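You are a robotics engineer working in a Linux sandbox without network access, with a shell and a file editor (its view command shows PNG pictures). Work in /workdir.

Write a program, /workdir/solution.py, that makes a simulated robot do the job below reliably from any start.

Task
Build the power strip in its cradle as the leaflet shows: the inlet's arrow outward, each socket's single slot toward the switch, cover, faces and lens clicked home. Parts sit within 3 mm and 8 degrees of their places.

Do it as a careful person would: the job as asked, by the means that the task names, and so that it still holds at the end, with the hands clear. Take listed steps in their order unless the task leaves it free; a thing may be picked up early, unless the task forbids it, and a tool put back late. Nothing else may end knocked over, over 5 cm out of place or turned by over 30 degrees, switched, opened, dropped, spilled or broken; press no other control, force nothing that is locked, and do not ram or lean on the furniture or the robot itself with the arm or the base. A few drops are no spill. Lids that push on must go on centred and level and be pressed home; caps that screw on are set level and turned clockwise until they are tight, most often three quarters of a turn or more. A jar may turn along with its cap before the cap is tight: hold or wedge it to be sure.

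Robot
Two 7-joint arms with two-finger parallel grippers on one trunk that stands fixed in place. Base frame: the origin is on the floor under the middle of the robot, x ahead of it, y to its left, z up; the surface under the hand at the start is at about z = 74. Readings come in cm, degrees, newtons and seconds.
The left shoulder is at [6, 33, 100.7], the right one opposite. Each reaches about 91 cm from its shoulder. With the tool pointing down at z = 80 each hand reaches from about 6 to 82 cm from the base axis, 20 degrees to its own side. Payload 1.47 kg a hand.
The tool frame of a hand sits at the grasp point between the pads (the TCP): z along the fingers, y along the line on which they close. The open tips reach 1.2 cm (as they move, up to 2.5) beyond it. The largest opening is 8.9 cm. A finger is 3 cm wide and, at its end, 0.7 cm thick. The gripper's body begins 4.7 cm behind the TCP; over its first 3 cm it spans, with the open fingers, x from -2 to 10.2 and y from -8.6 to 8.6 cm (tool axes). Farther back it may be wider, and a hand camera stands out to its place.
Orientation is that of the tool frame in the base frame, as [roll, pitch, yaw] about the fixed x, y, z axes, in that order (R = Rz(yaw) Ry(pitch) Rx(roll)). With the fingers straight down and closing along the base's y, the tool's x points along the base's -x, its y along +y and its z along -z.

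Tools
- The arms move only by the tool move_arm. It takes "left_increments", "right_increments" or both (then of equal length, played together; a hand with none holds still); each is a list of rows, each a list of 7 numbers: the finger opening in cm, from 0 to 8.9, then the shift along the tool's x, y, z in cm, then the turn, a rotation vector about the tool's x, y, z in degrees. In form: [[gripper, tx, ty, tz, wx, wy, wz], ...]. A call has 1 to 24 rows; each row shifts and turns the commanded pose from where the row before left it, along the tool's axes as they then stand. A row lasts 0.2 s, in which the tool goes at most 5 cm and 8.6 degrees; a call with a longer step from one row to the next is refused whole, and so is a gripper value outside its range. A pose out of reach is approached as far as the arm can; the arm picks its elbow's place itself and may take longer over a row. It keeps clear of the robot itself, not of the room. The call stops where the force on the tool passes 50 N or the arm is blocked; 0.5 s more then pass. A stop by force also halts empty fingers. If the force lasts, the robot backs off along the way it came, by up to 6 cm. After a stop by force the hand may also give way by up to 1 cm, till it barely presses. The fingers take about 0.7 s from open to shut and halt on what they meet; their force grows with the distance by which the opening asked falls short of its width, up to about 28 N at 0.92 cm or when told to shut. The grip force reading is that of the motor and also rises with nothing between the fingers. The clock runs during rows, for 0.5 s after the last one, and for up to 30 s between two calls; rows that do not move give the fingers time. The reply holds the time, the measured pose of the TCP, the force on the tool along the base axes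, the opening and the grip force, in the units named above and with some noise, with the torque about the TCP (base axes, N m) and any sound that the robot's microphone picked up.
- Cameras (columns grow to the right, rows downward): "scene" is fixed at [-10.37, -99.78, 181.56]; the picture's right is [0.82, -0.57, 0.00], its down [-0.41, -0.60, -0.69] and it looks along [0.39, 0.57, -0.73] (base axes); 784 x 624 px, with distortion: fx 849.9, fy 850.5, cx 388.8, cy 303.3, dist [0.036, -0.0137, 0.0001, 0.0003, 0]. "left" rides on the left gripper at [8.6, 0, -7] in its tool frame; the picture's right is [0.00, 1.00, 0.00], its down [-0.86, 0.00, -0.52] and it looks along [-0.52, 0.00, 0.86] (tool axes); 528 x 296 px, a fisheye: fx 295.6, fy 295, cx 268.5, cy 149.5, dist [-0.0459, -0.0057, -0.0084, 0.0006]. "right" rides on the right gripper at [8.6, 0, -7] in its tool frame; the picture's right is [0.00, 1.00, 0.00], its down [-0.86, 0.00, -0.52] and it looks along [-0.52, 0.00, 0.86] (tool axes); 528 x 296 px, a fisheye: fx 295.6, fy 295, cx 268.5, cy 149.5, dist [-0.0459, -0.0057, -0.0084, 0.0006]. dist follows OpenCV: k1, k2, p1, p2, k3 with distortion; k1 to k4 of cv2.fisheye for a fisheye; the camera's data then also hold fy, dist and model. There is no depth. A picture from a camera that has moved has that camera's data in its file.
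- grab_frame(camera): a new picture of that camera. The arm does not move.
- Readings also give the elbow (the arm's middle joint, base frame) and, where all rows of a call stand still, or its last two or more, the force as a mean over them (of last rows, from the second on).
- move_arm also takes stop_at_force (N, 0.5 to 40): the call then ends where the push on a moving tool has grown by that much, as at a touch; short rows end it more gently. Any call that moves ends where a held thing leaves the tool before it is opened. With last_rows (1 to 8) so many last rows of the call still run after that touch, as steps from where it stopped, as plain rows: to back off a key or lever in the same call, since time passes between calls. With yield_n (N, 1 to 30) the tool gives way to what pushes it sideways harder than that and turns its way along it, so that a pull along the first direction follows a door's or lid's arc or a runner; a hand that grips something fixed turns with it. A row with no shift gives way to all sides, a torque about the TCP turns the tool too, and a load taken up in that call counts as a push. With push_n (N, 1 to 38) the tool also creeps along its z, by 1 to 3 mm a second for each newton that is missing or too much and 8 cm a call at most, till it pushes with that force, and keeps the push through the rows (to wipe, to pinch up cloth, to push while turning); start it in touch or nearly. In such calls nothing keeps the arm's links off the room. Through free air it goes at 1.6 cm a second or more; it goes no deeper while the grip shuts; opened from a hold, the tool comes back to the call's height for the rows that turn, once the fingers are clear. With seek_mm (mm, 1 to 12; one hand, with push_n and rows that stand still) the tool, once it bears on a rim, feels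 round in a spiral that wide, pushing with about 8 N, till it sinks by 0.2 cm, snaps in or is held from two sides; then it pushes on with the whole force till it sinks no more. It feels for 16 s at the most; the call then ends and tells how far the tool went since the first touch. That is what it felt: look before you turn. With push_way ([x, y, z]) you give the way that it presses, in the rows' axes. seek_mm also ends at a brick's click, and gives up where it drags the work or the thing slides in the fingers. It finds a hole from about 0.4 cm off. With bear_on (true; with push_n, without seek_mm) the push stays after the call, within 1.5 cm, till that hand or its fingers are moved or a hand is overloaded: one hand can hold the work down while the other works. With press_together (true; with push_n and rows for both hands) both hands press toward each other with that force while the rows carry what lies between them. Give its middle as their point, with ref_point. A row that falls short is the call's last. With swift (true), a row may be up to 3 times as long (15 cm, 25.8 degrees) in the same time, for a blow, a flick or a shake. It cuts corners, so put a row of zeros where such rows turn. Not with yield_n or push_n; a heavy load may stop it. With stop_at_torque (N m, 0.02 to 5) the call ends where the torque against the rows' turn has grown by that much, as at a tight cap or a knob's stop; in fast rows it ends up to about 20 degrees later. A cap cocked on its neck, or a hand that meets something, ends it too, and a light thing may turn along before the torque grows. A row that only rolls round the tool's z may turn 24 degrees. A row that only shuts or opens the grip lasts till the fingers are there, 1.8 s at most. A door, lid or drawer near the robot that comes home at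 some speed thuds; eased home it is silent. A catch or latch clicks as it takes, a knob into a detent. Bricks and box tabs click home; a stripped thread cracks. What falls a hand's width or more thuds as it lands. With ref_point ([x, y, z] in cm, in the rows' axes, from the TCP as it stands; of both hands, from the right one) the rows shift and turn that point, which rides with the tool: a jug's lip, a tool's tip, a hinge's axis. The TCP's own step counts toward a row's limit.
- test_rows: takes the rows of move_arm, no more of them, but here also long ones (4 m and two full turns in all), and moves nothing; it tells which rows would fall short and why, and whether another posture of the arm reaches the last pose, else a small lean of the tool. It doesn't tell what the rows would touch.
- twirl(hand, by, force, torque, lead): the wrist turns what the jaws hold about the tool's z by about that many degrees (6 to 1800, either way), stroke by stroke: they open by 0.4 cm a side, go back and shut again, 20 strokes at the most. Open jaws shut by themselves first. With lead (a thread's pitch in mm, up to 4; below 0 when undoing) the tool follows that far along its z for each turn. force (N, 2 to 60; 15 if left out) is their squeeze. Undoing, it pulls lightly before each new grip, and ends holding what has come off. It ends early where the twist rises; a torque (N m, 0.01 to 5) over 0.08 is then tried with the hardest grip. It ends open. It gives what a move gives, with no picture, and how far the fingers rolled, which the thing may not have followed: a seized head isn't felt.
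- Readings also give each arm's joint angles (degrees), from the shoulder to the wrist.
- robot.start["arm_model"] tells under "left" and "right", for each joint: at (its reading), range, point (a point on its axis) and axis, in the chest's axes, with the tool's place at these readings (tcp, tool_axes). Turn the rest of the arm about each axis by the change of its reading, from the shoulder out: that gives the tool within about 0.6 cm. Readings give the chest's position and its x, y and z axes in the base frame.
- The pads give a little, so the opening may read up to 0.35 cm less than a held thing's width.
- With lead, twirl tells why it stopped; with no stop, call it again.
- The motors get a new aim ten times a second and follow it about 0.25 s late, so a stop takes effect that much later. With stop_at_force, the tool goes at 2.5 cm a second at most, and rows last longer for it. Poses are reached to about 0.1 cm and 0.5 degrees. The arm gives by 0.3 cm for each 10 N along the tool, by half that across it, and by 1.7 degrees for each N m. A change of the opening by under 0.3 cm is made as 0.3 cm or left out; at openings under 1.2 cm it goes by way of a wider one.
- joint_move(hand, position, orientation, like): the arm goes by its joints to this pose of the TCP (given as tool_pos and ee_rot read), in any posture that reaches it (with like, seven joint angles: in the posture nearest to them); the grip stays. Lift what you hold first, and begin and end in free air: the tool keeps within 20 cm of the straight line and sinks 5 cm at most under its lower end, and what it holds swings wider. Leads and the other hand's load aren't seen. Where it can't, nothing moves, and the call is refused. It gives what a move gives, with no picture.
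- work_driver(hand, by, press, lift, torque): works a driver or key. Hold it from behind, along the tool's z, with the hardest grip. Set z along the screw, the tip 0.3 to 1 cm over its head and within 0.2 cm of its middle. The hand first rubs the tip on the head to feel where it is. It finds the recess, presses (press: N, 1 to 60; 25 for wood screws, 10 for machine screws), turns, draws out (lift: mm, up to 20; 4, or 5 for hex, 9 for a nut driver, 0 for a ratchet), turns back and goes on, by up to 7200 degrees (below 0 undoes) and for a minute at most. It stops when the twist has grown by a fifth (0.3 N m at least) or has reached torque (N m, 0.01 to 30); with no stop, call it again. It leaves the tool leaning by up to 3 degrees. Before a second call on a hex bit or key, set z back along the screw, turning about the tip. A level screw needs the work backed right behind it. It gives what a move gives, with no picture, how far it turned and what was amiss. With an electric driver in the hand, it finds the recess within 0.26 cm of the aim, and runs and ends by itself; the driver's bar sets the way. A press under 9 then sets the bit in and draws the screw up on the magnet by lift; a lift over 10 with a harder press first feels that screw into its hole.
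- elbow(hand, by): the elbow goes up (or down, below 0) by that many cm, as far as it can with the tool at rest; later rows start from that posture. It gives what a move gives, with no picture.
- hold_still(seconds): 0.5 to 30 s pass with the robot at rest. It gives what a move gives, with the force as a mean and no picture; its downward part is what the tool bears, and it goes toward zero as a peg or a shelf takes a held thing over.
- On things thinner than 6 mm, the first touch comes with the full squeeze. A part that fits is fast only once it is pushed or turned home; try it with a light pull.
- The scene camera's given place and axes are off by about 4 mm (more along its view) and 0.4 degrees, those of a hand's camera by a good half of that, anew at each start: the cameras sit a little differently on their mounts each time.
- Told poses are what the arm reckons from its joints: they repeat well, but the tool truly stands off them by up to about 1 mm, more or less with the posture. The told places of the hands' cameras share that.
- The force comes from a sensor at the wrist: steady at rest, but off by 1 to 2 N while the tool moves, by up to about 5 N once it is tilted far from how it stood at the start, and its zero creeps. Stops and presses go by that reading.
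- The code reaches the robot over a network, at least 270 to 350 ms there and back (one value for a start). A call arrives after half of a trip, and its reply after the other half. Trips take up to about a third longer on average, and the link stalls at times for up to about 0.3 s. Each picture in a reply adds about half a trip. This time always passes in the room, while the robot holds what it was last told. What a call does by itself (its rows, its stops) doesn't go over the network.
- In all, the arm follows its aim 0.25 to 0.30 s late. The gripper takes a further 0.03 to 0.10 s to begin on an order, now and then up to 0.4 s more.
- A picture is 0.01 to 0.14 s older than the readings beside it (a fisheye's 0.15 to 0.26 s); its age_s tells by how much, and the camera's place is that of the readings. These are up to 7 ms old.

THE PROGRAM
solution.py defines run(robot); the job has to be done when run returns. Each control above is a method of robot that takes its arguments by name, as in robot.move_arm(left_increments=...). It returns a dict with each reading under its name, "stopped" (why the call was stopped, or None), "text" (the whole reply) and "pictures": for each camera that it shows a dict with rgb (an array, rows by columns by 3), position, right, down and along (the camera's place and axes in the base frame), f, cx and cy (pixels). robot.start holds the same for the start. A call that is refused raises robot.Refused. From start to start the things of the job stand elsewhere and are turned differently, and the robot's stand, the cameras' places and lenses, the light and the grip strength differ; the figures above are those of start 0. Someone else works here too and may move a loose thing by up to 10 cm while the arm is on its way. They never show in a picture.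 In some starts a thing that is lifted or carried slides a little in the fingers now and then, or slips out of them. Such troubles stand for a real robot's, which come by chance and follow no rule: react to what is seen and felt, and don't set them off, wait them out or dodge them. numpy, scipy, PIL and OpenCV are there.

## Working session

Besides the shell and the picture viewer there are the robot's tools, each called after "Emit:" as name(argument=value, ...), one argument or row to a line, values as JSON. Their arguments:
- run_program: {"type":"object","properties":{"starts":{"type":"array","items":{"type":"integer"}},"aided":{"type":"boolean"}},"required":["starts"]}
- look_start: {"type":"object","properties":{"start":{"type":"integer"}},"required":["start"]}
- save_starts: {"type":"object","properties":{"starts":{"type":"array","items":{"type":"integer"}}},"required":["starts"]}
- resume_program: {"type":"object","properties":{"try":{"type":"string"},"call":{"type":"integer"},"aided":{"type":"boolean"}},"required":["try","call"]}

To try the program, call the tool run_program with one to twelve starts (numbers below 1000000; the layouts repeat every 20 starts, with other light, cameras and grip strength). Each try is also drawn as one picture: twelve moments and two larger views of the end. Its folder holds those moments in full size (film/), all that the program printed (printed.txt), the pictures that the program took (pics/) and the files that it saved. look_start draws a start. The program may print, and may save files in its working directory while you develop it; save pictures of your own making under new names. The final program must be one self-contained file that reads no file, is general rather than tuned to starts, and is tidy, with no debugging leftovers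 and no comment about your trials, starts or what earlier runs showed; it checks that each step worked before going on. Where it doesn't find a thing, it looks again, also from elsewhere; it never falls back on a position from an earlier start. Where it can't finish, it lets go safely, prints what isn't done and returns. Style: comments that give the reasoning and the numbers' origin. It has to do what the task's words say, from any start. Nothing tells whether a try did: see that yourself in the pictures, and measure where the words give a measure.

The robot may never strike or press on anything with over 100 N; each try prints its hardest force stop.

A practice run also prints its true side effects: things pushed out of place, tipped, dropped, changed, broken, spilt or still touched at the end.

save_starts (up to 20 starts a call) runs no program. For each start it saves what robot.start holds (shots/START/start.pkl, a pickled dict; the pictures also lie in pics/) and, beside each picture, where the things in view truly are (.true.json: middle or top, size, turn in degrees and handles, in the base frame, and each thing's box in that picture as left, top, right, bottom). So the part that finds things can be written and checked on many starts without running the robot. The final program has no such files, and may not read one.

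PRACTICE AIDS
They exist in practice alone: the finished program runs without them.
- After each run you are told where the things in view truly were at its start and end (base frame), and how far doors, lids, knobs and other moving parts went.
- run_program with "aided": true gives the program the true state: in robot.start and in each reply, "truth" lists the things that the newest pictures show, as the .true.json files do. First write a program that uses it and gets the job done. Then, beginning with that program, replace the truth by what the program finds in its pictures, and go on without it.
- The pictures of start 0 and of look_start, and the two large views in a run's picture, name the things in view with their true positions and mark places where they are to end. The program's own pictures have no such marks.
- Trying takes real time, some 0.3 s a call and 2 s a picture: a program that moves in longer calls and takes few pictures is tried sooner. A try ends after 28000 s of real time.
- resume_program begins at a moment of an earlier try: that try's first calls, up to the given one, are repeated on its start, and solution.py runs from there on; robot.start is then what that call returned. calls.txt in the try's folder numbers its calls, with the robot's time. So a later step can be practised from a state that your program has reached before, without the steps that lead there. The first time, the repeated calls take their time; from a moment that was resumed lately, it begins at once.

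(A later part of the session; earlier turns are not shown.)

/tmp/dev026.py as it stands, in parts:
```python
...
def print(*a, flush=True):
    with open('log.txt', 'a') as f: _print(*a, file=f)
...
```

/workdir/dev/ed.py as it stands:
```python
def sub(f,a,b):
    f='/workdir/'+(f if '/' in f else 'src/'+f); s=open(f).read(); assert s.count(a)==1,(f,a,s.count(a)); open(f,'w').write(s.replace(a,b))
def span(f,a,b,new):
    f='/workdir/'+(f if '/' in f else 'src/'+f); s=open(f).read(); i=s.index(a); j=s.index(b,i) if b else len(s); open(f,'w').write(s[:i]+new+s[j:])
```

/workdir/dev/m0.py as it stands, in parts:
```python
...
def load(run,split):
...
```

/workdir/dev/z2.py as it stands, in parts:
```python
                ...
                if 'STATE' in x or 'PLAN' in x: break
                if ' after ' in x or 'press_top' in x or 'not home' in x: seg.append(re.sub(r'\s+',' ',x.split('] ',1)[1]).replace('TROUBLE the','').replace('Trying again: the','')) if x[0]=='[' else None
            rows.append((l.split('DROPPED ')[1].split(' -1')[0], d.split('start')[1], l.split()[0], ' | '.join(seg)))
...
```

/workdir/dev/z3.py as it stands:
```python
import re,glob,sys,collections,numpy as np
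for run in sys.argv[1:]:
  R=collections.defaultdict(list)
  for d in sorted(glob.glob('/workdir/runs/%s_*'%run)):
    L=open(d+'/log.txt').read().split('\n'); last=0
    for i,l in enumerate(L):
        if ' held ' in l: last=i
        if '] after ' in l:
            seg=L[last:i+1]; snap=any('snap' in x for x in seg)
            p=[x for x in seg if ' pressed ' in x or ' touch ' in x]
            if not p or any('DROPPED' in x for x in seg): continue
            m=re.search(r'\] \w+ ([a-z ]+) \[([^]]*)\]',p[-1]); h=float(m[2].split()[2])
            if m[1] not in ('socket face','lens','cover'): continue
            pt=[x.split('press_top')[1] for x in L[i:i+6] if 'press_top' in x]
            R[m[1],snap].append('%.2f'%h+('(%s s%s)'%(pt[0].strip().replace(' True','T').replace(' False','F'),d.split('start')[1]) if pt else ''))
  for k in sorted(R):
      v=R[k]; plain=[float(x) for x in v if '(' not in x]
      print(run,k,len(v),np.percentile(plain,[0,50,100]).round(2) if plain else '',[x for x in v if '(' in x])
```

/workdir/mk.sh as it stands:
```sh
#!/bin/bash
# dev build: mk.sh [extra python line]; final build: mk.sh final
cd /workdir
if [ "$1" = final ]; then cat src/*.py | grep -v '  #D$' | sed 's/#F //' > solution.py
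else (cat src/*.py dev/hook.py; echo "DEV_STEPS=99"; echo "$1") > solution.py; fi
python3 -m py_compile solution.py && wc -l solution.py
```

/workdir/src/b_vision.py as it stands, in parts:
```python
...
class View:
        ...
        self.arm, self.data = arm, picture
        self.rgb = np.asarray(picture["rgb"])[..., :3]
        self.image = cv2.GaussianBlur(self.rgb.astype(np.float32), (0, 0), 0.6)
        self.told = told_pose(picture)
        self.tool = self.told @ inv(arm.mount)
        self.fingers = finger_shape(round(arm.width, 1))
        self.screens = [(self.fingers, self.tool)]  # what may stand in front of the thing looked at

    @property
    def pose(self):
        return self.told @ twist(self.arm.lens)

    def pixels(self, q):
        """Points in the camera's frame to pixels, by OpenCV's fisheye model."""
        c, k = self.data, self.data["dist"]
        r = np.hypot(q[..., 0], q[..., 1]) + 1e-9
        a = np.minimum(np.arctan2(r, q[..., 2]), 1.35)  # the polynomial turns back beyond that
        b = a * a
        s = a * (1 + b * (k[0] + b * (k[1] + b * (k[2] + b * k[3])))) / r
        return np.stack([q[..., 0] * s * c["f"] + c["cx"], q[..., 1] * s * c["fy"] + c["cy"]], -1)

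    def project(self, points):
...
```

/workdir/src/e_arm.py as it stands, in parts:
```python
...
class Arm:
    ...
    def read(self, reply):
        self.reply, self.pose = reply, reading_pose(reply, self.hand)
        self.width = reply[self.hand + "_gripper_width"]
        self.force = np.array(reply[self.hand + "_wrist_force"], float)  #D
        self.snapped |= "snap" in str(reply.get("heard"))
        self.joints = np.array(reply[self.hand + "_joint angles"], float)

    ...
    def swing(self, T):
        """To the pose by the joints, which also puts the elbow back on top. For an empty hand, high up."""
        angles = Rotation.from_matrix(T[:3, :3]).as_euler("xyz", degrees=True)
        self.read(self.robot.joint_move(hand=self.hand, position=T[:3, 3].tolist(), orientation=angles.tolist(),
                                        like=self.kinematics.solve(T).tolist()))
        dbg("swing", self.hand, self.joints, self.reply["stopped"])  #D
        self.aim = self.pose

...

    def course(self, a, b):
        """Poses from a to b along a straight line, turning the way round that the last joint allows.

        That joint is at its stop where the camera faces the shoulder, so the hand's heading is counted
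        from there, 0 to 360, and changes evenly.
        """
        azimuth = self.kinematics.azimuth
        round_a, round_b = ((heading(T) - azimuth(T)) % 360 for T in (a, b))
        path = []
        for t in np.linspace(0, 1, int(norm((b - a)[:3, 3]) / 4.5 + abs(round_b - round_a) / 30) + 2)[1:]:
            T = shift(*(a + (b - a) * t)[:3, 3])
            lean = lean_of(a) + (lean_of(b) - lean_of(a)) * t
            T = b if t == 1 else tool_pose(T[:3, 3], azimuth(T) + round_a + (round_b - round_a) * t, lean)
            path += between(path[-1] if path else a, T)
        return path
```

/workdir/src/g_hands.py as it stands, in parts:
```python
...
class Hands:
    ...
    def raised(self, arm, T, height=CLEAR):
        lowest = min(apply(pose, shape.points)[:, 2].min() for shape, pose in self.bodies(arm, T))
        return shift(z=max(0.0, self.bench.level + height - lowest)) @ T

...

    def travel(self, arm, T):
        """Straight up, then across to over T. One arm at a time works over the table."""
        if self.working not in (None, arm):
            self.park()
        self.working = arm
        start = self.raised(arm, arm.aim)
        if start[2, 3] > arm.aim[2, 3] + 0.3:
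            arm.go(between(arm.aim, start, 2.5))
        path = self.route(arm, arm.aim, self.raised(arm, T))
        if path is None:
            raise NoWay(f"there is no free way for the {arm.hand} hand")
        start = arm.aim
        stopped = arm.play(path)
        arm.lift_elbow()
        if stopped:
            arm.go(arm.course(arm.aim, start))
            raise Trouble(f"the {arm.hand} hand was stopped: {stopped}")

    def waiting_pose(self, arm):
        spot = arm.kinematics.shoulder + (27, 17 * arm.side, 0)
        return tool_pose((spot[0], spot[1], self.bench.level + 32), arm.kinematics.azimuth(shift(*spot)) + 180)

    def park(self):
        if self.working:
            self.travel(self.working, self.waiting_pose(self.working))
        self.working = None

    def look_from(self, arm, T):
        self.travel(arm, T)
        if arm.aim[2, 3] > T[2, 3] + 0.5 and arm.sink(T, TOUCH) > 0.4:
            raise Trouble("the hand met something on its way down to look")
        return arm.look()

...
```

```bash
cd /workdir; python3 dev/z3.py 029; for s in 1 5 7 9 14 22 25 26; do echo "== $s"; grep "TROUBLE\|DROPPED\|press_top\|Not done\|\] stray" runs/029_start$s/log.txt | grep -v "over its seat" | sed 's/ time.*//; s/TROUBLE the/T/; s/ -1 \[[-0-9. ]*\] *$//; s/stray (array.*np.float64(\(0\...\).*/stray \1/; s/DROPPED/D/; s/press_top/p/; s/^\[[0-9]*\] //' | cut -c1-50 | tr '\n' ';' | cut -c1-1000; echo; done; grep -B3 "passed its limit" runs/029_start9/log.txt | cut -c1-150
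```

```text
029 ('cover', False) 2  ['0.36(0.45F s14)', '0.14(0.01T s14)']
029 ('cover', True) 1 [0.05 0.05 0.05] []
029 ('lens', False) 1  ['-0.13(0.21T s9)']
029 ('lens', True) 6 [-0.09 -0.02  0.37] []
029 ('socket face', False) 3  ['0.18(0.04T s26)', '0.18(0.03T s26)', '0.19(0.12T s7)']
029 ('socket face', True) 20 [0.01 0.04 0.08] ['0.04(0.03T s22)']
== 1
T fingers met something beside the shell ;p 0.01 False;D resistor;T resistor is not home ;stray 0.69;D contact block;p 0.05 False;D shutter;p 0.07 False;D cover;p -0.0 True;D socket face;p 0.03 True;

== 5
D inlet;p -0.04 False;D contact block;p 0.01 False;D contact block;p -0.06 False;D shutter;p -0.53 False;T shutter is not home ;stray 0.80;TROUBLE no hand can get at the toppled shutter ;stray 0.68;TROUBLE no hand can get at the toppled shutter ;stray 0.70;TROUBLE no hand can get at the toppled shutter ;stray 0.73;TROUBLE no hand can get at the toppled shutter ;stray 0.78;TROUBLE no hand can get at the toppled shutter ;stray 0.78;TROUBLE no hand can get at the toppled shutter ;stray 0.75;TROUBLE no hand can get at the toppled shutter ;Not done: shutter (2), cover (1), socket face (4),;

== 7
p -0.03 False;D resistor;T resistor is not home ;stray 0.61;D contact block;p 0.08 False;D shutter;T shutter is not home ;stray 0.57;D cover;p 0.03 True;p 0.12 True;D socket face;p 0.02 True;

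== 9
T rail slipped out of the fingers ;T resistor slipped out of the fingers ;T right hand was stopped: the arm fell short ;T right hand was stopped: the arm fell short ;D contact block;p 0.01 False;T right hand was stopped: the arm fell short ;T right hand was stopped: the arm fell short ;T right hand was stopped: the arm fell short ;T right hand was stopped: the arm fell short ;D shutter;p 0.33 False;T shutter is not home ;stray 0.64;T shutter slipped out of the fingers ;D cover;p -0.0 True;D socket face;p 0.02 True;p 0.21 True;

== 14
D switch;T switch is not home ;stray 0.51;T right hand was stopped: stopped in row 2 (right ;stray 0.18;stray 0.57;T toppled resistor slipped out of the fingers ;stray 0.73;T fingers shut to 0.0 cm on the toppled resistor ;stray 0.48;T fingers shut to 0.0 cm on the toppled resistor ;stray 0.61;D contact block;p 0.05 False;D shutter;p 0.14 False;D shutter;p 0.04 False;T cover does not go into its place ;p 0.45 False;T cover is not home ;p 0.01 True;D socket face;p 0.04 True;D lens;T lens is not home ;

== 22
p -0.01 False;D switch;T switch is not home ;stray 0.58;D contact block;p 0.05 False;D shutter;p 0.08 False;D shutter;p 0.03 False;T socket face is not between the fingers ;D socket face;T socket face is not home ;stray 0.70;p 0.03 True;D lens;T lens is not home ;

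== 25
D resistor;T resistor is not home ;stray 0.75;T fingers shut to 0.0 cm on the toppled resistor ;stray 0.68;D contact block;p 0.11 False;D shutter;p 0.12 False;T shutter slipped out of the fingers ;D cover;p -0.01 True;D socket face;T socket face is not home ;stray 0.58;T socket face slipped out of the fingers ;

== 26
D resistor;T resistor is not home ;stray 0.63;T fingers shut to 0.0 cm on the toppled resistor ;stray 0.81;D contact block;p -0.0 False;D shutter;T shutter is not home ;D cover;p 0.0 True;p 0.04 True;D socket face;p 0.04 True;p 0.03 True;

[239] strip [0.04 0.01 0.02] 0.66
[239] after [ 0.03 -0.02  0.12 -0.15 -0.25  0.24] 0.14 0.66
    .240 r 1  [ 46.93 -20.96  82.52] off [-0.02  0.1   0.01  0.3   0.2   0.23] F [ 0.  -0.7  0.1] w 0.0 J [-117.  136.   28.]  
    .241 r 12 {'stop_at_force': 6.0} [ 46.96 -20.97  79.68] off [0.01 0.09 0.57 0.3  0.2  0.13] F [-0.1 -0.5  0. ] w 0.0 J [-123.  137.   34.] stopped
```

```bash
cd /workdir; f() { sed 's/{.stop_at_force.: /{/; s/stopped in row/row/; s/ hand): F//; s/ off \[[^]]*\]//; s/ F \[[^]]*\]//; s/{.stops so.*//' | cut -c1-170; }; grep -n "resistor slipped" runs/029_start9/log.txt | head -1; awk '/TROUBLE the resistor slipped/,/STATE step 7/' runs/029_start9/log.txt | f | head -70; echo; for d in runs/02[12]_* runs/026_* runs/029_*; do n=$(grep "elbow" $d/log.txt | sed 's/.*elbow \[//; s/\].*//' | awk '{if ($3>90||$3<-90) n++} END {print n+0}'); [ $n -gt 0 ] && echo -n "$d:$n:$(grep -c 'fell short' $d/log.txt) "; done
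```

```text
218:[163] TROUBLE the resistor slipped out of the fingers 
[163] TROUBLE the resistor slipped out of the fingers 
Trying again: the resistor slipped out of the fingers
    .165 r 6  [40.7   8.52 93.59] w 8.88 J [-23. 122.  84.]  
[166] PLAN resistor insert right [44.49  8.44 74.55] yaw -168.2 lean -0.0 1.0 2.8 [ 46.82 -11.6   75.95]
    .167 r 6  [44.48  8.43 83.55] w 2.8 J [-12. 104.  31.]  
[168] close resistor [44.43  8.43 74.55] 102.2 0.9
    .169 r 15 {6.0} [44.44  8.41 76.75] w 2.8 J [-12. 105.  28.]  
[170] bottom [ 0.01 -0.03 -0.  ] 0.63 0.87
    .171 r 1  [44.44  8.41 76.78] w 1.01 J [-12. 106.  28.]  
[171] held 1.01 [ 0.01  0.   -0.06 -0.2  -0.1  -0.63]
    .172 r 3  [44.37  8.41 83.82] w 1.01 J [-13. 104.  30.]  
    .173 r 5  [ 46.83 -11.6   83.76] w 1.01 J [-20. 129.  24.]  
    .174 r 7 {6.0} [ 46.88 -11.54  80.71] w 1.01 J [-19. 130.  22.]  
[175] load [ 0.04  0.    0.   -0.    0.    0.    0.04] 0.78 [-0.03  0.    0.09 -0.   -0.13  0.    0.  ] 0.81 across 0.03
[175] strip [0.   0.1  0.04] 0.67
    .176 r 10 {6.0} [ 46.81 -11.58  78.75] w 1.01 J [-18. 130.  21.] row 9 (right 
[176] touch resistor [ 0.03 -0.08  0.07] [-0.    0.1   0.19] [ 0.5 -0.3  0.5]
[176] seated resistor right [ 0.03  0.08 -0.07  0.   -0.1  -0.19] [0. 0.] -89.96
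    .177 r 1  [ 46.8  -11.59  78.74] w 1.68 J [-18. 130.  21.]  
    .178 r 2  [ 46.74 -11.61  82.72] w 1.68 J [-19. 130.  23.]  
    .179 r 1  [ 46.78 -11.59  82.73] w 8.85 J [-19. 129.  23.]  
[180] strip [-0.03  0.08  0.09] 0.67
[180] after [-0.08  0.03  0.02  0.94  1.3   0.94] 0.11 0.73
[180] STATE step 6 time 400.4
[180] PLAN contact block insert right [33.97 -0.   75.07] yaw 103.04 lean -0.0 3.0 4.8 [ 46.81 -31.4   75.1 ]
    .181 r 1  [ 46.77 -11.61  83.42] w 4.84 J [-19. 129.  24.]  
    .182 r 16  [33.93  0.04 83.42] w 4.84 J [-14. 135. 125.]  
[183] close contact block [33.87 -0.05 75.07] 13.63 0.65
    .184 r 13 {6.0} [33.93 -0.01 77.41] w 4.84 J [-12. 137. 122.]  
[185] bottom [-0.01  0.08  0.  ] 0.14 0.48
    .186 r 1  [33.9  -0.   77.31] w 3.0 J [-12. 137. 122.]  
[186] held 3.0 [-0.03  0.03 -0.11 -0.    0.1  -0.07]
    .187 r 3  [33.9  -0.07 84.27] w 3.0 J [-13. 135. 125.]  
    .188 r 21  [ 46.82 -31.31  84.33] w 3.0 J [-66. 140.   4.]  
[189] elbow [ 68.3  -0.9 -65.9 140.   -1.6  40.2   3.7] [-0.03  0.01  0.  ] None
    .190 r 9 {6.0} [ 46.78 -31.44  80.19] w 3.0 J [-61. 141. -12.]  
[191] load [ 0.   -0.   -0.   -0.   -0.12  0.02 -0.07] 0.66 [ 0.07 -0.   -0.08 -0.02 -0.73  0.03 -0.  ] 0.68 across -0.0
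[191] strip [0.04 0.03 0.04] 0.7
    .192 r 10 {6.0} [ 46.92 -31.37  78.76] w 3.0 J [-57. 140. -15.] row 8 (right 
[192] touch contact block [0.05 0.01 0.4 ] [ 0.2   0.12 -0.03] [-0.2 -0.6  0.1]
    .193 r 21 {33.0} [ 46.92 -31.41  78.3 ] w 3.0 J [-55. 140. -16.] row 9 (right 
[193] pressed contact block [ 0.   -0.04 -0.06] [ 0.2   0.02 -0.03] [-0.7 -1.1  1.2]
[193] seated contact block right [ 0.05  0.03  0.06  0.2  -0.02  0.03] [0. 0.] -89.94
    .194 r 1  [ 46.96 -31.46  78.3 ] w 3.67 J [-55. 140. -16.]  
    .195 r 2  [ 46.98 -31.31  82.33] w 3.67 J [-65. 140.  -5.]  
    .196 r 1  [ 46.99 -31.33  82.31] w 8.88 J [-65. 140.  -5.]  
[197] strip [0.04 0.04 0.02] 0.74
[197] after [ 0.04 -0.02  0.02 -0.72 -0.57 -0.18] 0.07 0.61
[197] STATE step 7 time 434.1

runs/021_start28:40:0 runs/022_start39:19:0 runs/026_start1:3:0 runs/026_start27:2:0 runs/026_start3:10:0 runs/026_start5:33:0 runs/026_start7:4:0 runs/029_start14:4:0 runs/029_start9:9:12 
```

```bash
cd /workdir; f() { sed 's/{.stop_at_force.: /{/; s/stopped in row/row/; s/ hand): F//; s/ F \[[^]]*\]//; s/{.stops so.*//' | cut -c1-170; }; awk '/^\[197\] STATE/,/^\[275\]/' runs/029_start9/log.txt | grep -v "load \|strip \|after \|held \|bottom \|close \|seated\|touch\|pressed\|Trying" | f | head -75; python3 - <<'E'
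import pickle
st=pickle.load(open('/workdir/shots/0/start.pkl','rb')); print(st['arm_model']['right']['range'], st['arm_model']['left']['range'])
E
```

```text
[197] STATE step 7 time 434.1
[197] PLAN contact block insert right [30.36  5.05 75.07] yaw 115.78 lean -0.0 3.0 4.8 [ 46.81 -26.2   75.1 ]
    .198 r 1  [ 46.96 -31.34  83.42] off [-0.02 -0.03  0.02  0.2   0.02 -0.03] w 4.84 J [-67. 140.  -1.]  
    .199 r 13  [30.35  5.09 83.38] off [-0.01  0.04 -0.02 -0.18  0.14  0.22] w 4.84 J [-36. 131. 115.]  
[200] elbow [ 92.7  10.  -35.7 131.    9.1  41.2 114.7] [ 0.02 -0.07  0.01] None
    .202 r 13 {6.0} [30.29  4.91 77.49] off [ 0.02 -0.08  0.07  0.05  0.13  0.06] w 4.84 J [-31. 132. 108.]  
    .204 r 1  [30.29  4.92 77.52] off [0.   0.01 0.03 0.14 0.18 0.06] w 3.0 J [-31. 132. 108.]  
    .205 r 3  [30.33  4.9  84.53] off [ 0.04 -0.01  0.01  0.05  0.13  0.16] w 3.0 J [-35. 131. 116.]  
    .206 r 14  [ 46.91 -26.22  84.47] off [-0.03 -0.02 -0.05  0.2   0.    0.03] w 3.0 J [-93. 138.  26.]  
[207] elbow [103.6 -11.5 -94.1 137.8 -16.7  42.8  21.9] [ 0.   -0.01 -0.02] None
    .208 r 9 {6.0} [ 46.95 -26.18  80.58] off [ 0.01  0.02  0.01  0.2   0.   -0.07] w 3.0 J [-112.  139.   29.]  
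    .210 r 10 {6.0} [ 46.95 -26.15  78.6 ] off [-0.01  0.03  0.83  0.21 -0.09 -0.06] w 3.0 J [-118.  138.   33.] row 9 (right 
    .211 r 18 {33.0} [ 46.95 -26.15  78.59] off [ 0.    0.    2.83  0.11 -0.09 -0.06] w 3.0 J [-117.  138.   33.] row 8 (right 
    .212 r 1  [ 46.96 -26.16  78.5 ] off [ 0.01 -0.01 -0.09  0.21 -0.09 -0.06] w 3.67 J [-118.  138.   33.]  
    .213 r 2  [ 46.93 -26.16  82.51] off [-0.02 -0.01 -0.08  0.11 -0.09 -0.06] w 3.67 J [-104.  138.   26.]  
    .214 r 1  [ 46.94 -26.13  82.51] off [ 0.01  0.03  0.    0.21 -0.09 -0.06] w 8.88 J [-104.  138.   26.]  
[215] STATE step 8 time 466.6
[215] PLAN contact block insert right [34.07 14.77 75.07] yaw 116.35 lean -0.0 3.0 4.8 [ 46.81 -21.    75.1 ]
    .216 r 1  [ 46.92 -26.14  83.48] off [-0.01  0.02  0.07  0.21  0.01 -0.06] w 4.79 J [-99. 138.  25.]  
    .217 r 14  [34.82 12.58 83.44] off [ 0.75 -2.19  0.04  0.14 -0.04  4.35] w 4.79 J [-90. 105. 159.]  
[218] elbow [175.4 -72.3 -91.6 105.2 -73.3  83.9 158.7] [-0.08 -0.01 -0.01] None
    .219 r 13  [ 46.71 -26.27  83.47] off [-0.21 -0.13 -0.01  0.21  0.01 -0.06] w 4.79 J [-80. 132.  61.]  
[219] TROUBLE the right hand was stopped: the arm fell short 
[220] PLAN contact block insert right [34.07 14.77 75.07] yaw 116.35 lean -0.0 3.0 4.8 [ 46.81 -21.    75.1 ]
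    .221 r 14  [34.92 12.53 83.37] off [ 0.85 -2.24 -0.03 -0.36  0.03  4.35] w 4.79 J [-91. 105. 159.]  
[222] elbow [175.5 -71.8 -92.1 104.9 -72.7  83.7 158.2] [ 0.02 -0.08  0.  ] None
    .223 r 13  [ 46.75 -26.35  83.23] off [ 0.04 -0.08 -0.24  0.31 -0.09  0.24] w 4.79 J [-81. 132.  60.]  
[223] TROUBLE the right hand was stopped: the arm fell short 
[224] PLAN contact block insert right [52.71  4.03 75.07] yaw -78.36 lean -0.0 3.0 4.8 [ 46.81 -21.    75.1 ]
    .225 r 20  [52.68  4.04 83.49] off [-0.03  0.01  0.09  0.18  0.14  0.06] w 4.79 J [-86.  90. -25.]  
[226] elbow [ 174.   -50.6 -119.8   92.   -47.    65.9  -36.1] [0.07 0.01 0.05] None
    .228 r 13 {6.0} [52.67  4.02 77.5 ] off [-0.02  0.04  0.08  0.2   0.04  0.13] w 4.79 J [-121.   93.  -33.]  
    .230 r 1  [52.67  4.03 77.52] off [0.   0.01 0.02 0.2  0.04 0.13] w 3.0 J [-121.   93.  -33.]  
    .231 r 3  [52.7   3.99 84.53] off [ 0.03 -0.03  0.01  0.2   0.04  0.13] w 3.0 J [-115.   92.  -35.]  
    .232 r 18  [ 46.93 -20.99  84.37] off [ 0.03  0.01 -0.15  0.2   0.2   0.33] w 3.0 J [-103.  136.   30.]  
[233] elbow [ 129.1   -7.1 -112.8  135.9   -9.5   41.6   23.2] [ 0.   -0.01 -0.01] None
    .234 r 9 {6.0} [ 46.92 -20.98  80.58] off [0.02 0.02 0.01 0.3  0.2  0.13] w 3.0 J [-120.  137.   33.]  
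    .236 r 1  [ 46.93 -20.98  80.57] off [ 0.01  0.   -0.01  0.3   0.2   0.13] w 4.0 J [-120.  137.   33.]  
[236] DROPPED contact block -1 [ 46.82 -20.96  77.1 ]
Looking in its seat: the contact block slipped out of the fingers
[236] TROUBLE the contact block slipped out of the fingers over its seat
    .237 r 1  [ 46.95 -21.06  82.51] off [ 0.03 -0.08 -0.07  0.3   0.2   0.13] w 4.0 J [-117.  137.   28.]  
    .238 r 1  [ 46.93 -20.96  82.52] off [-0.02  0.1   0.01  0.3   0.2   0.23] w 8.88 J [-117.  136.   28.]  
    .240 r 1  [ 46.93 -20.96  82.52] off [-0.02  0.1   0.01  0.3   0.2   0.23] w 0.0 J [-117.  136.   28.]  
    .242 r 19 {33.0} [ 46.97 -20.93  79.62] off [ 0.02  0.13  2.82 -0.1   0.4   0.23] w 0.0 J [-123.  136.   35.] row 9 (right 
[242] press_top 0.01 False
    .243 r 2  [ 46.96 -21.    82.48] off [ 0.01  0.06 -0.14  0.4   0.3   0.13] w 0.0 J [-115.  136.   29.]  
[243] STATE step 9 time 526.2
[243] PLAN contact block insert right [34.07 14.77 75.07] yaw 116.35 lean -0.0 3.0 4.8 [ 46.82 -15.8   75.1 ]
    .244 r 1  [ 46.95 -20.99  83.51] off [-0.01  0.01  0.11  0.4   0.4   0.13] w 4.76 J [-113.  136.   27.]  
    .245 r 13  [34.87 12.73 83.63] off [ 0.8  -2.04  0.23  0.22  0.23  4.45] w 4.76 J [-92. 105. 158.]  
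[246] elbow [175.5 -71.  -92.3 104.9 -71.9  82.9 157.9] [-0.02 -0.11  0.01] None
    .247 r 12  [ 46.89 -21.06  83.48] off [-0.06 -0.07 -0.03  0.4   0.1  -0.07] w 4.76 J [-82. 130.  67.]  
[247] TROUBLE the right hand was stopped: the arm fell short 
[248] PLAN contact block insert right [34.07 14.77 75.07] yaw 116.35 lean -0.0 3.0 4.8 [ 46.82 -15.8   75.1 ]
    .249 r 13  [34.88 12.56 83.51] off [ 0.81 -2.21  0.11  0.22  0.01  4.55] w 4.76 J [-92. 105. 158.]  
[250] elbow [175.3 -70.5 -92.7 105.2 -71.9  82.3 157.9] [ 0.    0.01 -0.01] None
    .251 r 12  [ 46.87 -21.06  83.42] off [-0.02  0.   -0.06  0.1   0.1  -0.07] w 4.76 J [-82. 130.  67.]  
[251] TROUBLE the right hand was stopped: the arm fell short 
[252] PLAN contact block insert right [34.07 14.77 75.07] yaw -63.65 lean -0.0 3.0 4.8 [ 46.82 -15.8   75.1 ]
    .253 r 22  [34.91 12.49 83.39] off [ 0.84 -2.28 -0.01 -0.24 -0.21 -6.25] w 4.76 J [-91. 105. -10.]  
[254] elbow [175.5 -71.7 -91.9 105.  -72.9  83.6 -10.8] [-0.04  0.07  0.09] None
    .255 r 22  [ 46.7  -21.1   83.29] off [-0.17 -0.04 -0.13  0.5   0.3   0.03] w 4.76 J [-87. 131.  63.]  
[255] TROUBLE the right hand was stopped: the arm fell short 
[256] PLAN contact block insert right [34.07 14.77 75.07] yaw -63.65 lean -0.0 3.0 4.8 [ 46.82 -15.8   75.1 ]
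    .257 r 22  [35.03 12.57 83.46] off [ 0.96 -2.2   0.06  0.2   0.3  -6.85] w 4.76 J [-91. 105. -10.]  
[258] elbow [175.3 -71.7 -92.1 104.8 -72.5  83.3 -10.7] [0. 0. 0.] None
    .259 r 22  [ 46.68 -21.13  83.24] off [-0.02 -0.03 -0.05  0.3   0.1   0.23] w 4.76 J [-87. 131.  63.]  
[259] TROUBLE the right hand was stopped: the arm fell short 
[260] PLAN contact block insert left [34.07 14.77 75.07] yaw 116.35 lean -0.0 3.0 4.8 [ 46.82 -15.8   75.1 ]
    .261 r 10  [ 33.07 -50.   106.1 ] off [0.09 0.01 0.05 0.05 0.08 0.1 ] w 4.76 J [-46. 125.  53.]  
[262] elbow [ -7.3 -33.2 -18.4 129.9 -10.1  82.2  10.6] [ 0.03  0.05 -0.02] None
    .263 l 19  [34.27 14.94 83.31] off [ 0.2   0.17 -0.09 -0.   -0.22  0.25] w 4.79 J [-21. 155. -25.]  
    .265 l 13 {6.0} [34.15 14.82 77.37] off [-0.02 -0.02 -0.05  0.09 -0.18  0.21] w 4.79 J [-22. 157. -30.]  
    .267 l 1  [34.14 14.84 77.36] off [-0.01  0.02 -0.01  0.09 -0.18  0.31] w 3.0 J [-22. 157. -30.]  
[[-175.0, 175.0], [-116.0, 118.0], [-175.0, 175.0], [-3.0, 181.0], [-175.0, 175.0], [-95.0, 178.0], [-175.0, 175.0]] [[-175.0, 175.0], [-116.0, 118.0], [-175.0, 175.0], [-3.0, 181.0], [-175.0, 175.0], [-95.0, 178.0], [-175.0, 175.0]]
```

```bash
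cd /workdir; ls dev *.sh; grep -l RESUME dev/* *.sh; for d in runs/021_start28 runs/022_start39 runs/026_start5; do grep "elbow" $d/log.txt | sed 's/\] \[.*//' | awk 'NR%4==0' | head -9; done
```

```text
mk.sh
res.sh

dev:
a1.py
c1.py
cases.pkl
e1.py
e2.py
e3.py
e4.py
e5.py
ed.py
f1.py
f2.py
f3.py
fit1.pkl
fit2.pkl
fit3.pkl
geo.py
hook.py
i1.py
k1.py
l.sh
lib.py
m0.py
m1.py
m2.py
m3.py
m4.py
m5.py
p1.py
p2.py
p3.py
q1.py
q2.py
q3.py
q4.py
q5.py
r1.py
r2.py
s1.py
s2.py
sh.py
sl.py
src_r23b
st.py
t1.py
t2.py
t3.py
t4.py
t5.py
t6.py
t7.py
t8.py
t9.py
xlib.py
y0.py
y1.py
y2.py
y3.py
y4.py
y5.py
y6.py
z.py
z1.py
z2.py
z3.py
z4.py
dev/hook.py
res.sh
[65] elbow [ 34.2  22.1  13.1 114.2  -7.   44.4 -85.7
[100] elbow [-104.4  -26.6  150.7  108.7   17.4   48.6  127.4
[160] elbow [-147.7  -21.9  154.   115.8   -0.2   47.2  -72.5
[181] elbow [-156.6  -43.   159.9   80.3    7.8   66.6  -40.9
[202] elbow [-141.4  -20.6  165.9  123.7   15.5   16.8  -13. 
[233] elbow [-111.4  -20.3  166.6  114.4    6.2   46.1  -52. 
[267] elbow [-175.4  -13.6  164.5  124.4    5.3   42.8 -112. 
[304] elbow [-153.3  -18.3  156.   118.9   10.5   44.6  -38.8
[341] elbow [-155.7   19.5  164.   160.5   -8.3   38.7 -132.2
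[288] elbow [-92.2 -15.6 134.9 127.   15.7  43.1  77.2
[343] elbow [-145.5  -48.6  164.4   73.3    8.1   44.5 -163.2
[377] elbow [-134.4    9.9  118.8  147.1  -14.    38.5  -10.4
[412] elbow [-175.5  -50.9  125.4   86.4   43.9   66.  -166.8
[446] elbow [-138.7   15.1  114.   147.9  -21.2   40.3   59. 
[65] elbow [ 25.9  30.9  27.4 103.7 -18.   49.9 -79.1
[166] elbow [-10.4   5.5  46.7 131.9  -5.6  44.3 -49.6
[234] elbow [ 15.   23.4  35.  112.8 -17.6  48.6  59.6
[360] elbow [-96.6 -26.8 156.1 106.   14.1  49.9 142. 
[419] elbow [  3.  -15.6  20.5 149.3 -23.1  18.   44.2
[490] elbow [-122.2  -49.2  162.    67.4   15.1   65.2  -95.3
[526] elbow [-115.4   11.9  134.5  154.6  -29.4   28.1 -124.1
[547] elbow [-121.   -49.6  160.2   68.    16.7   65.    -6.1
[604] elbow [ 26.7 -21.2  29.7 142.8 -18.8  69.4 122.3grep: dev/src_r23b: Is a directory
```

```bash
cd /workdir; cat res.sh; cat > /tmp/e.py <<'E'
exec(open('/workdir/dev/ed.py').read())
sub('e_arm.py','''    def course(self, a, b):''','''    @property
    def wound_up(self):
        """Where the upper arm passes the vertical, the first and third joints may turn far against each other."""
        return abs(self.joints[2]) > 80

    def course(self, a, b):''')
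span('g_hands.py','    def travel(self, arm, T):','        start = self.raised(arm, arm.aim)','''    def travel(self, arm, T):
        """To over T. One arm at a time works over the table, and one that has wound up unwinds at its side first."""
        if self.working not in (None, arm):
            self.park()
        elif arm.wound_up and not arm.load and norm((T - arm.aim)[:2, 3]) > 10:
            with contextlib.suppress(Trouble):
                self.park()
        self.working = arm
        self.cross(arm, T)

    def cross(self, arm, T):
        """Straight up, then across to over T."""
''')
span('g_hands.py','    def park(self):','    def look_from','''    def park(self):
        arm = self.working
        if arm:
            self.cross(arm, self.waiting_pose(arm))
            if arm.wound_up:
                with contextlib.suppress(arm.robot.Refused):
                    arm.swing(self.waiting_pose(arm))
        self.working = None

''')
E
python3 /tmp/e.py; grep -n "self.park()" src/*.py | wc -l; ./res.sh 2>&1 | head -3
```

```text
#!/bin/bash
# res.sh RUN CALL [extra line]: dev build that goes on from that run's saved state
cd /workdir; ./mk.sh "$3"
python3 - $1 $2 >> solution.py <<'P'
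import sys,glob,base64,zlib
f=glob.glob('/workdir/runs/%03d_*/state%04d.pkl'%(int(sys.argv[1]),int(sys.argv[2])))[0]
print('RESUME=(%d,%r)'%(int(sys.argv[2]),base64.b64encode(zlib.compress(open(f,'rb').read())).decode()))
P
5
2318 solution.py
Traceback (most recent call last):
  File "<stdin>", line 2, in <module>
```

```bash
cd /workdir; sed -i "s#^f=glob.*#r=sys.argv[1].split(':'); f=glob.glob('/workdir/runs/%03d_%s/state%04d.pkl'%(int(r[0]),'start'+r[1] if r[1:] else '*',int(sys.argv[2])))[0]#" res.sh; ./res.sh 29:9 215 'DEV_STEPS=11'; tail -c 300 solution.py | head -c 100
```

```text
2318 solution.py
sPfeSYb+la8n4SzeEn45MYgSGL6HPLhI720rMGZLjRiQWfV5V7zjdNv2kyHHw+sXifSv2Fc9pu7PznteHiiXhOzaxSE0Yx1IpzaS
```

Emit:
resume_program(
  try="029_start9",
  call=215,
  aided=true,
)

```text
start 9: the program ran to its end; ended at 581 s after 53 calls; force stops 0; side effects: none; picture: runs/030_start9/film.png
truly, at the start (base frame, cm): lower shell middle [36.5, -21.0, 74.9], turned -92.0 degrees; contact rail middle [48.8, -55.6, 75.2], turned -7.0 degrees; contact rail middle [48.3, -59.3, 75.2], turned -7.0 degrees; mains inlet middle [34.7, 21.7, 75.5], turned 15.0 degrees; rocker switch middle [43.5, 15.8, 76.2], turned -90.0 degrees; sleeved resistor middle [44.3, 8.4, 74.5], turned 101.0 degrees; contact block middle [30.3, 5.0, 75.0], turned 26.0 degrees; safety shutter middle [59.7, 21.4, 74.6], turned 47.0 degrees; contact block middle [52.7, 4.0, 75.0], turned -169.0 degrees; safety shutter middle [57.9, 5.4, 74.6], turned -60.0 degrees; contact block middle [33.9, 0.0, 75.0], turned 14.0 degrees; safety shutter middle [53.3, 9.5, 74.6], turned 8.0 degrees; contact block middle [34.1, 14.8, 75.0], turned -154.0 degrees; safety shutter middle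 [66.5, 27.4, 74.6], turned -79.0 degrees; strip cover middle [59.8, -15.9, 75.5], turned -92.0 degrees; socket face middle [62.2, -39.7, 74.7], turned 13.0 degrees
truly, at the end (base frame, cm): lower shell middle [46.8, -18.4, 75.7], turned -90.0 degrees; contact rail middle [48.8, -23.4, 75.9], turned 90.0 degrees; contact rail middle [45.0, -23.3, 75.9], turned 90.0 degrees; mains inlet middle [46.9, -4.1, 76.6], turned -90.0 degrees; rocker switch middle [46.9, -8.1, 77.3], turned 90.0 degrees; sleeved resistor middle [46.8, -11.6, 76.4], turned 90.0 degrees; contact block middle [46.9, -26.1, 76.1], turned 90.0 degrees; safety shutter middle [59.7, 21.4, 74.6], turned 47.0 degrees; contact block middle [46.9, -15.7, 76.1], turned -90.0 degrees; safety shutter middle [57.9, 5.4, 74.6], turned -60.0 degrees; contact block middle [46.9, -31.4, 76.1], turned 90.0 degrees; safety shutter middle [46.9, -31.4, 77.5], turned -90.0 degrees; contact block middle [46.9, -21.0, 76.1], turned -90.0 degrees; safety shutter middle [66.5, 27.4, 74.6], turned -79.0 degrees; strip cover middle [59.8, -15.9, 75.5], turned -92.0 degrees; socket face middle [62.2, -39.7, 74.7], turned 13.0 degrees
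real 373 cpu 4 steps 11 []
```

```bash
cd /workdir; f() { sed 's/{.stop_at_force.: /{/; s/stopped in row/row/; s/ hand): F//; s/ F \[[^]]*\]//; s/{.stops so.*//; s/ off \[[^]]*\]//' | cut -c1-150; }; grep "elbow\|swing\|PLAN\|TROUBLE\| [rl] [12][0-9] *\[" runs/030_start9/log.txt | f | head -30; echo; grep "T.*right hand was stopped\|cover does not" -B12 runs/029_start14/log.txt | grep -v Trying | f | head -60
```

```text
[215] PLAN contact block insert right [34.07 14.77 75.07] yaw 116.35 lean -0.0 3.0 4.8 [ 46.81 -21.    75.1 ]
[218] elbow [ -6.8 -33.5 -18.9 130.1 -10.5  82.1  11.1] [0.09 0.02 0.01] None
    .219 r 20  [34.03 14.78 83.38] w 4.79 J [ 35. 106. 137.]  
    .225 r 20  [ 47.01 -21.06  84.46] w 3.0 J [ 17. 136.  17.]  
[233] PLAN contact block insert right [52.71  4.03 75.07] yaw 101.64 lean -0.0 3.0 4.8 [ 46.82 -15.8   75.1 ]
    .235 r 13  [52.78  4.02 83.38] w 4.84 J [ 10.  95. 121.]  
    .241 r 16  [ 46.77 -15.86  84.47] w 3.0 J [ 16. 133.  24.]  
[249] PLAN shutter insert right [53.27  9.5  74.68] yaw 8.24 lean -0.0 2.0 3.8 [ 46.81 -31.4   76.8 ]
    .251 r 24  [53.36  9.52 83.57] w 3.75 J [  41.   80. -128.]  
[252] elbow [  23.3   43.    25.9   81.2  -20.1   60.5 -134.8] [-0.02 -0.03 -0.01] None
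    .258 r 24  [ 38.78 -31.4   84.12] w 1.99 J [ 14. 156. -91.]  
    .268 r 22  [ 32.99 -50.04 106.01] w 8.88 J [  7. 130.  -4.]  

[250] bottom [-0.03  0.01 -0.  ] 0.34 0.84
    .251 r 1  [40.77 27.56 76.79] w 1.01 J [10. 56. -6.]  
[251] held 1.01 [-0.03 -0.13 -0.01  0.1   0.   -0.13]
    .252 r 3  [40.71 27.55 83.8 ] w 1.01 J [11. 53. -7.]  
    .253 r 11  [46.97 -1.55 83.84] w 1.01 J [ -3. 116.  36.]  
    .254 r 8 {6.0} [46.82 -1.66 80.7 ] w 1.01 J [ -3. 118.  36.]  
[255] load [ 0.04 -0.01  0.   -0.    0.01 -0.    0.02] 0.58 [-0.01 -0.02  0.09  0.    0.35  0.    0.  ] 0.65 across 0.05
[255] strip [0.04 0.07 0.02] 0.66
    .256 r 10 {6.0} [46.95 -1.53 79.3 ] w 0.0 J [ -3. 118.  36.] row 7 (right hand): the held thing left the tool; the commanded pose is now the measu
Looking in its seat: the resistor slipped out of the fingers
[256] TROUBLE the resistor slipped out of the fingers over its seat
    .257 r 2  [46.93 -1.54 82.7 ] w 0.0 J [ -3. 117.  36.] row 2 (right hand): the held thing left the tool; the commanded pose is now the measured on
[257] TROUBLE the right hand was stopped: row 2 (right hand): the held thing left the tool; the commanded pose is now the measured one 
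--
    .731 r 14 {6.0} [47.04 -8.2  80.97] w 5.6 J [ 29. 124. -45.] row 11 (right 
[731] touch cover [0.09 0.08 0.78] [ 0.22 -0.08 -0.06] [-0.6  0.  -0.6]
    .732 r 17 {19.8} [47.11 -8.16 80.97] w 5.6 J [ 29. 123. -45.] row 8 (right 
[732] pressed cover [0.07 0.04 0.78] [ 0.22 -0.08 -0.06] [-0.6  0.6 -0.3]
    .733 r 3  [46.94 -8.28 83.12] w 5.6 J [ 30. 123. -47.]  
[734] load [-0.   -0.   -0.   -0.02  0.02  0.03 -0.  ] 0.83 [-0.   -0.   -0.   -0.02  0.01  0.03 -0.  ] 0.83 across -0.0
[734] strip [0. 0. 0.] 0.0
    .735 r 13 {6.0} [46.84 -8.17 80.9 ] w 5.6 J [ 29. 124. -45.] row 11 (right 
[735] touch cover [0.08 0.11 0.71] [ 0.53 -0.3   0.03] [-0.5  0.7 -0.2]
    .736 r 17 {19.8} [46.92 -8.13 80.92] w 5.6 J [ 29. 124. -45.] row 8 (right 
[736] pressed cover [0.08 0.04 0.73] [ 0.23 -0.1  -0.08] [-0.2 -1.1  0.8]
    .737 r 3  [46.76 -8.26 83.15] w 5.6 J [ 30. 123. -46.]  
[737] TROUBLE the cover does not go into its place 
```

```bash
cd /workdir; f() { sed 's/{.stop_at_force.: /{/; s/stopped in row/row/; s/ hand): F//; s/ F \[[^]]*\]//; s/{.stops so.*//; s/ off \[[^]]*\]//' | cut -c1-130; }; awk '/STATE step 14/,/STATE step 15/' runs/029_start14/log.txt | grep "PLAN\|TROUBLE\|touch\|\] strip\|after\|press_top\|held\|close\|bottom" | f | head -70; for r in 021 022 025; do grep -h -A1 "\] load" runs/${r}_*/log.txt | grep -A0 "strip \[0. 0. 0.\]" | wc -l; done; for d in runs/02[1245]_*; do grep -c "touch cover" $d/log.txt; done | tr '\n' ' '
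```

```text
[678] PLAN cover insert right [ 58.47 -16.96  75.56] yaw 88.82 lean -0.0 5.6 7.4 [46.82 -8.46 75.86]
[682] close cover [ 58.44 -17.1   75.56] 88.85 0.93
[684] bottom [0.01 0.06 0.  ] -0.06 0.78
[685] held 5.6 [ 0.01 -0.02 -0.13  0.2  -0.2   0.1 ]
[690] strip [0. 0. 0.] 0.0
[691] touch cover [0.03 0.1  0.74] [ 0.6  -0.08  0.19] [-0.3  0.2 -0.2]
[694] strip [0. 0. 0.] 0.0
[695] touch cover [0.08 0.07 0.79] [0.32 0.03 0.2 ] [-0.6  0.6 -0.5]
[698] strip [0. 0. 0.] 0.0
[699] touch cover [0.11 0.04 0.71] [ 0.53  0.03 -0.  ] [-0.3 -0.2 -1.1]
[702] strip [0. 0. 0.] 0.0
[703] touch cover [0.09 0.16 0.73] [ 0.41 -0.07  0.1 ] [-0.1  0.7  0.2]
[706] strip [0. 0. 0.] 0.0
[707] touch cover [0.   0.07 0.72] [ 0.44 -0.05 -0.  ] [-0.5 -0.1  0.2]
[710] strip [0. 0. 0.] 0.0
[711] touch cover [ 0.08 -0.    0.66] [ 0.45 -0.14  0.11] [ 0.   0.3 -1. ]
[714] strip [0. 0. 0.] 0.0
[715] touch cover [0.11 0.08 0.77] [0.41 0.05 0.1 ] [-0.3 -0.3 -0.2]
[718] strip [0. 0. 0.] 0.0
[719] touch cover [0.08 0.03 0.75] [ 0.29 -0.08  0.28] [-0.8  0.   0.3]
[722] strip [0. 0. 0.] 0.0
[723] touch cover [0.05 0.02 0.82] [ 0.2  -0.08  0.38] [-0.5  0.2 -0.5]
[726] strip [0. 0. 0.] 0.0
[727] touch cover [-0.02  0.1   0.55] [ 0.81 -0.2   0.39] [-0.3 -0.1  0.2]
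[730] strip [0. 0. 0.] 0.0
[731] touch cover [0.09 0.08 0.78] [ 0.22 -0.08 -0.06] [-0.6  0.  -0.6]
[734] strip [0. 0. 0.] 0.0
[735] touch cover [0.08 0.11 0.71] [ 0.53 -0.3   0.03] [-0.5  0.7 -0.2]
[737] TROUBLE the cover does not go into its place 
[755] PLAN cover insert right [36.04 -8.05 75.56] yaw -90.0 lean -0.0 5.6 7.4 [46.82 -8.46 75.86]
[757] close cover [36.02 -8.02 75.56] -90.12 0.96
[759] bottom [0.03 0.   0.  ] 0.12 0.77
[760] held 5.6 [ 0.1   0.1  -0.07  0.1   0.1   0.  ]
[765] strip [0. 0. 0.] 0.0
[766] touch cover [-0.    0.06  0.71] [ 0.57 -0.23  0.18] [-0.5  0.  -0.1]
[769] strip [0. 0. 0.] 0.0
[770] touch cover [0.04 0.08 0.6 ] [ 0.85 -0.17 -0.01] [-0.6  0.1 -0.9]
[773] strip [0. 0. 0.] 0.0
[774] touch cover [-0.02  0.02  0.7 ] [ 0.7  -0.29  0.05] [-0.3 -0.1 -0.6]
[777] strip [0. 0. 0.] 0.0
[778] touch cover [0.03 0.02 0.72] [ 0.38 -0.02 -0.07] [-0.2 -0.3 -1.1]
[784] strip [ 0.01 -0.02 -0.07] 0.94
[784] after [-0.    0.08  0.52  0.14  1.38 -0.18] 0.92 0.91
[788] press_top 0.45 False
[789] TROUBLE the cover is not home 
[790] PLAN cover insert right [46.91 -8.51 77.93] yaw 89.73 lean -0.0 5.6 7.4 [46.82 -8.46 75.86]
[794] close cover [46.86 -8.43 77.93] -90.11 0.91
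[796] bottom [-0.    0.03  0.  ] 0.03 0.61
[797] held 5.6 [-0.02  0.06 -0.04  0.04  0.12 -0.02]
[802] strip [0. 0. 0.] 0.0
[803] touch cover [0.04 0.04 0.29] [ 0.13 -0.28  0.03] [-0.3  0.  -0.3]
[808] strip [ 0.04  0.14 -0.02] 0.6
[808] after [ 0.04 -0.02  0.28  0.08  0.56  0.12] 0.45 0.93
[811] press_top 0.01 True
21
23
13
1 1 0 1 1 1 1 1 1 1 1 1 1 1 0 1 1 1 1 1 1 1 1 1 1 0 1 1 1 1 0 0 0 0 0 1 1 1 0 1 1 1 1 0 0 1 
```

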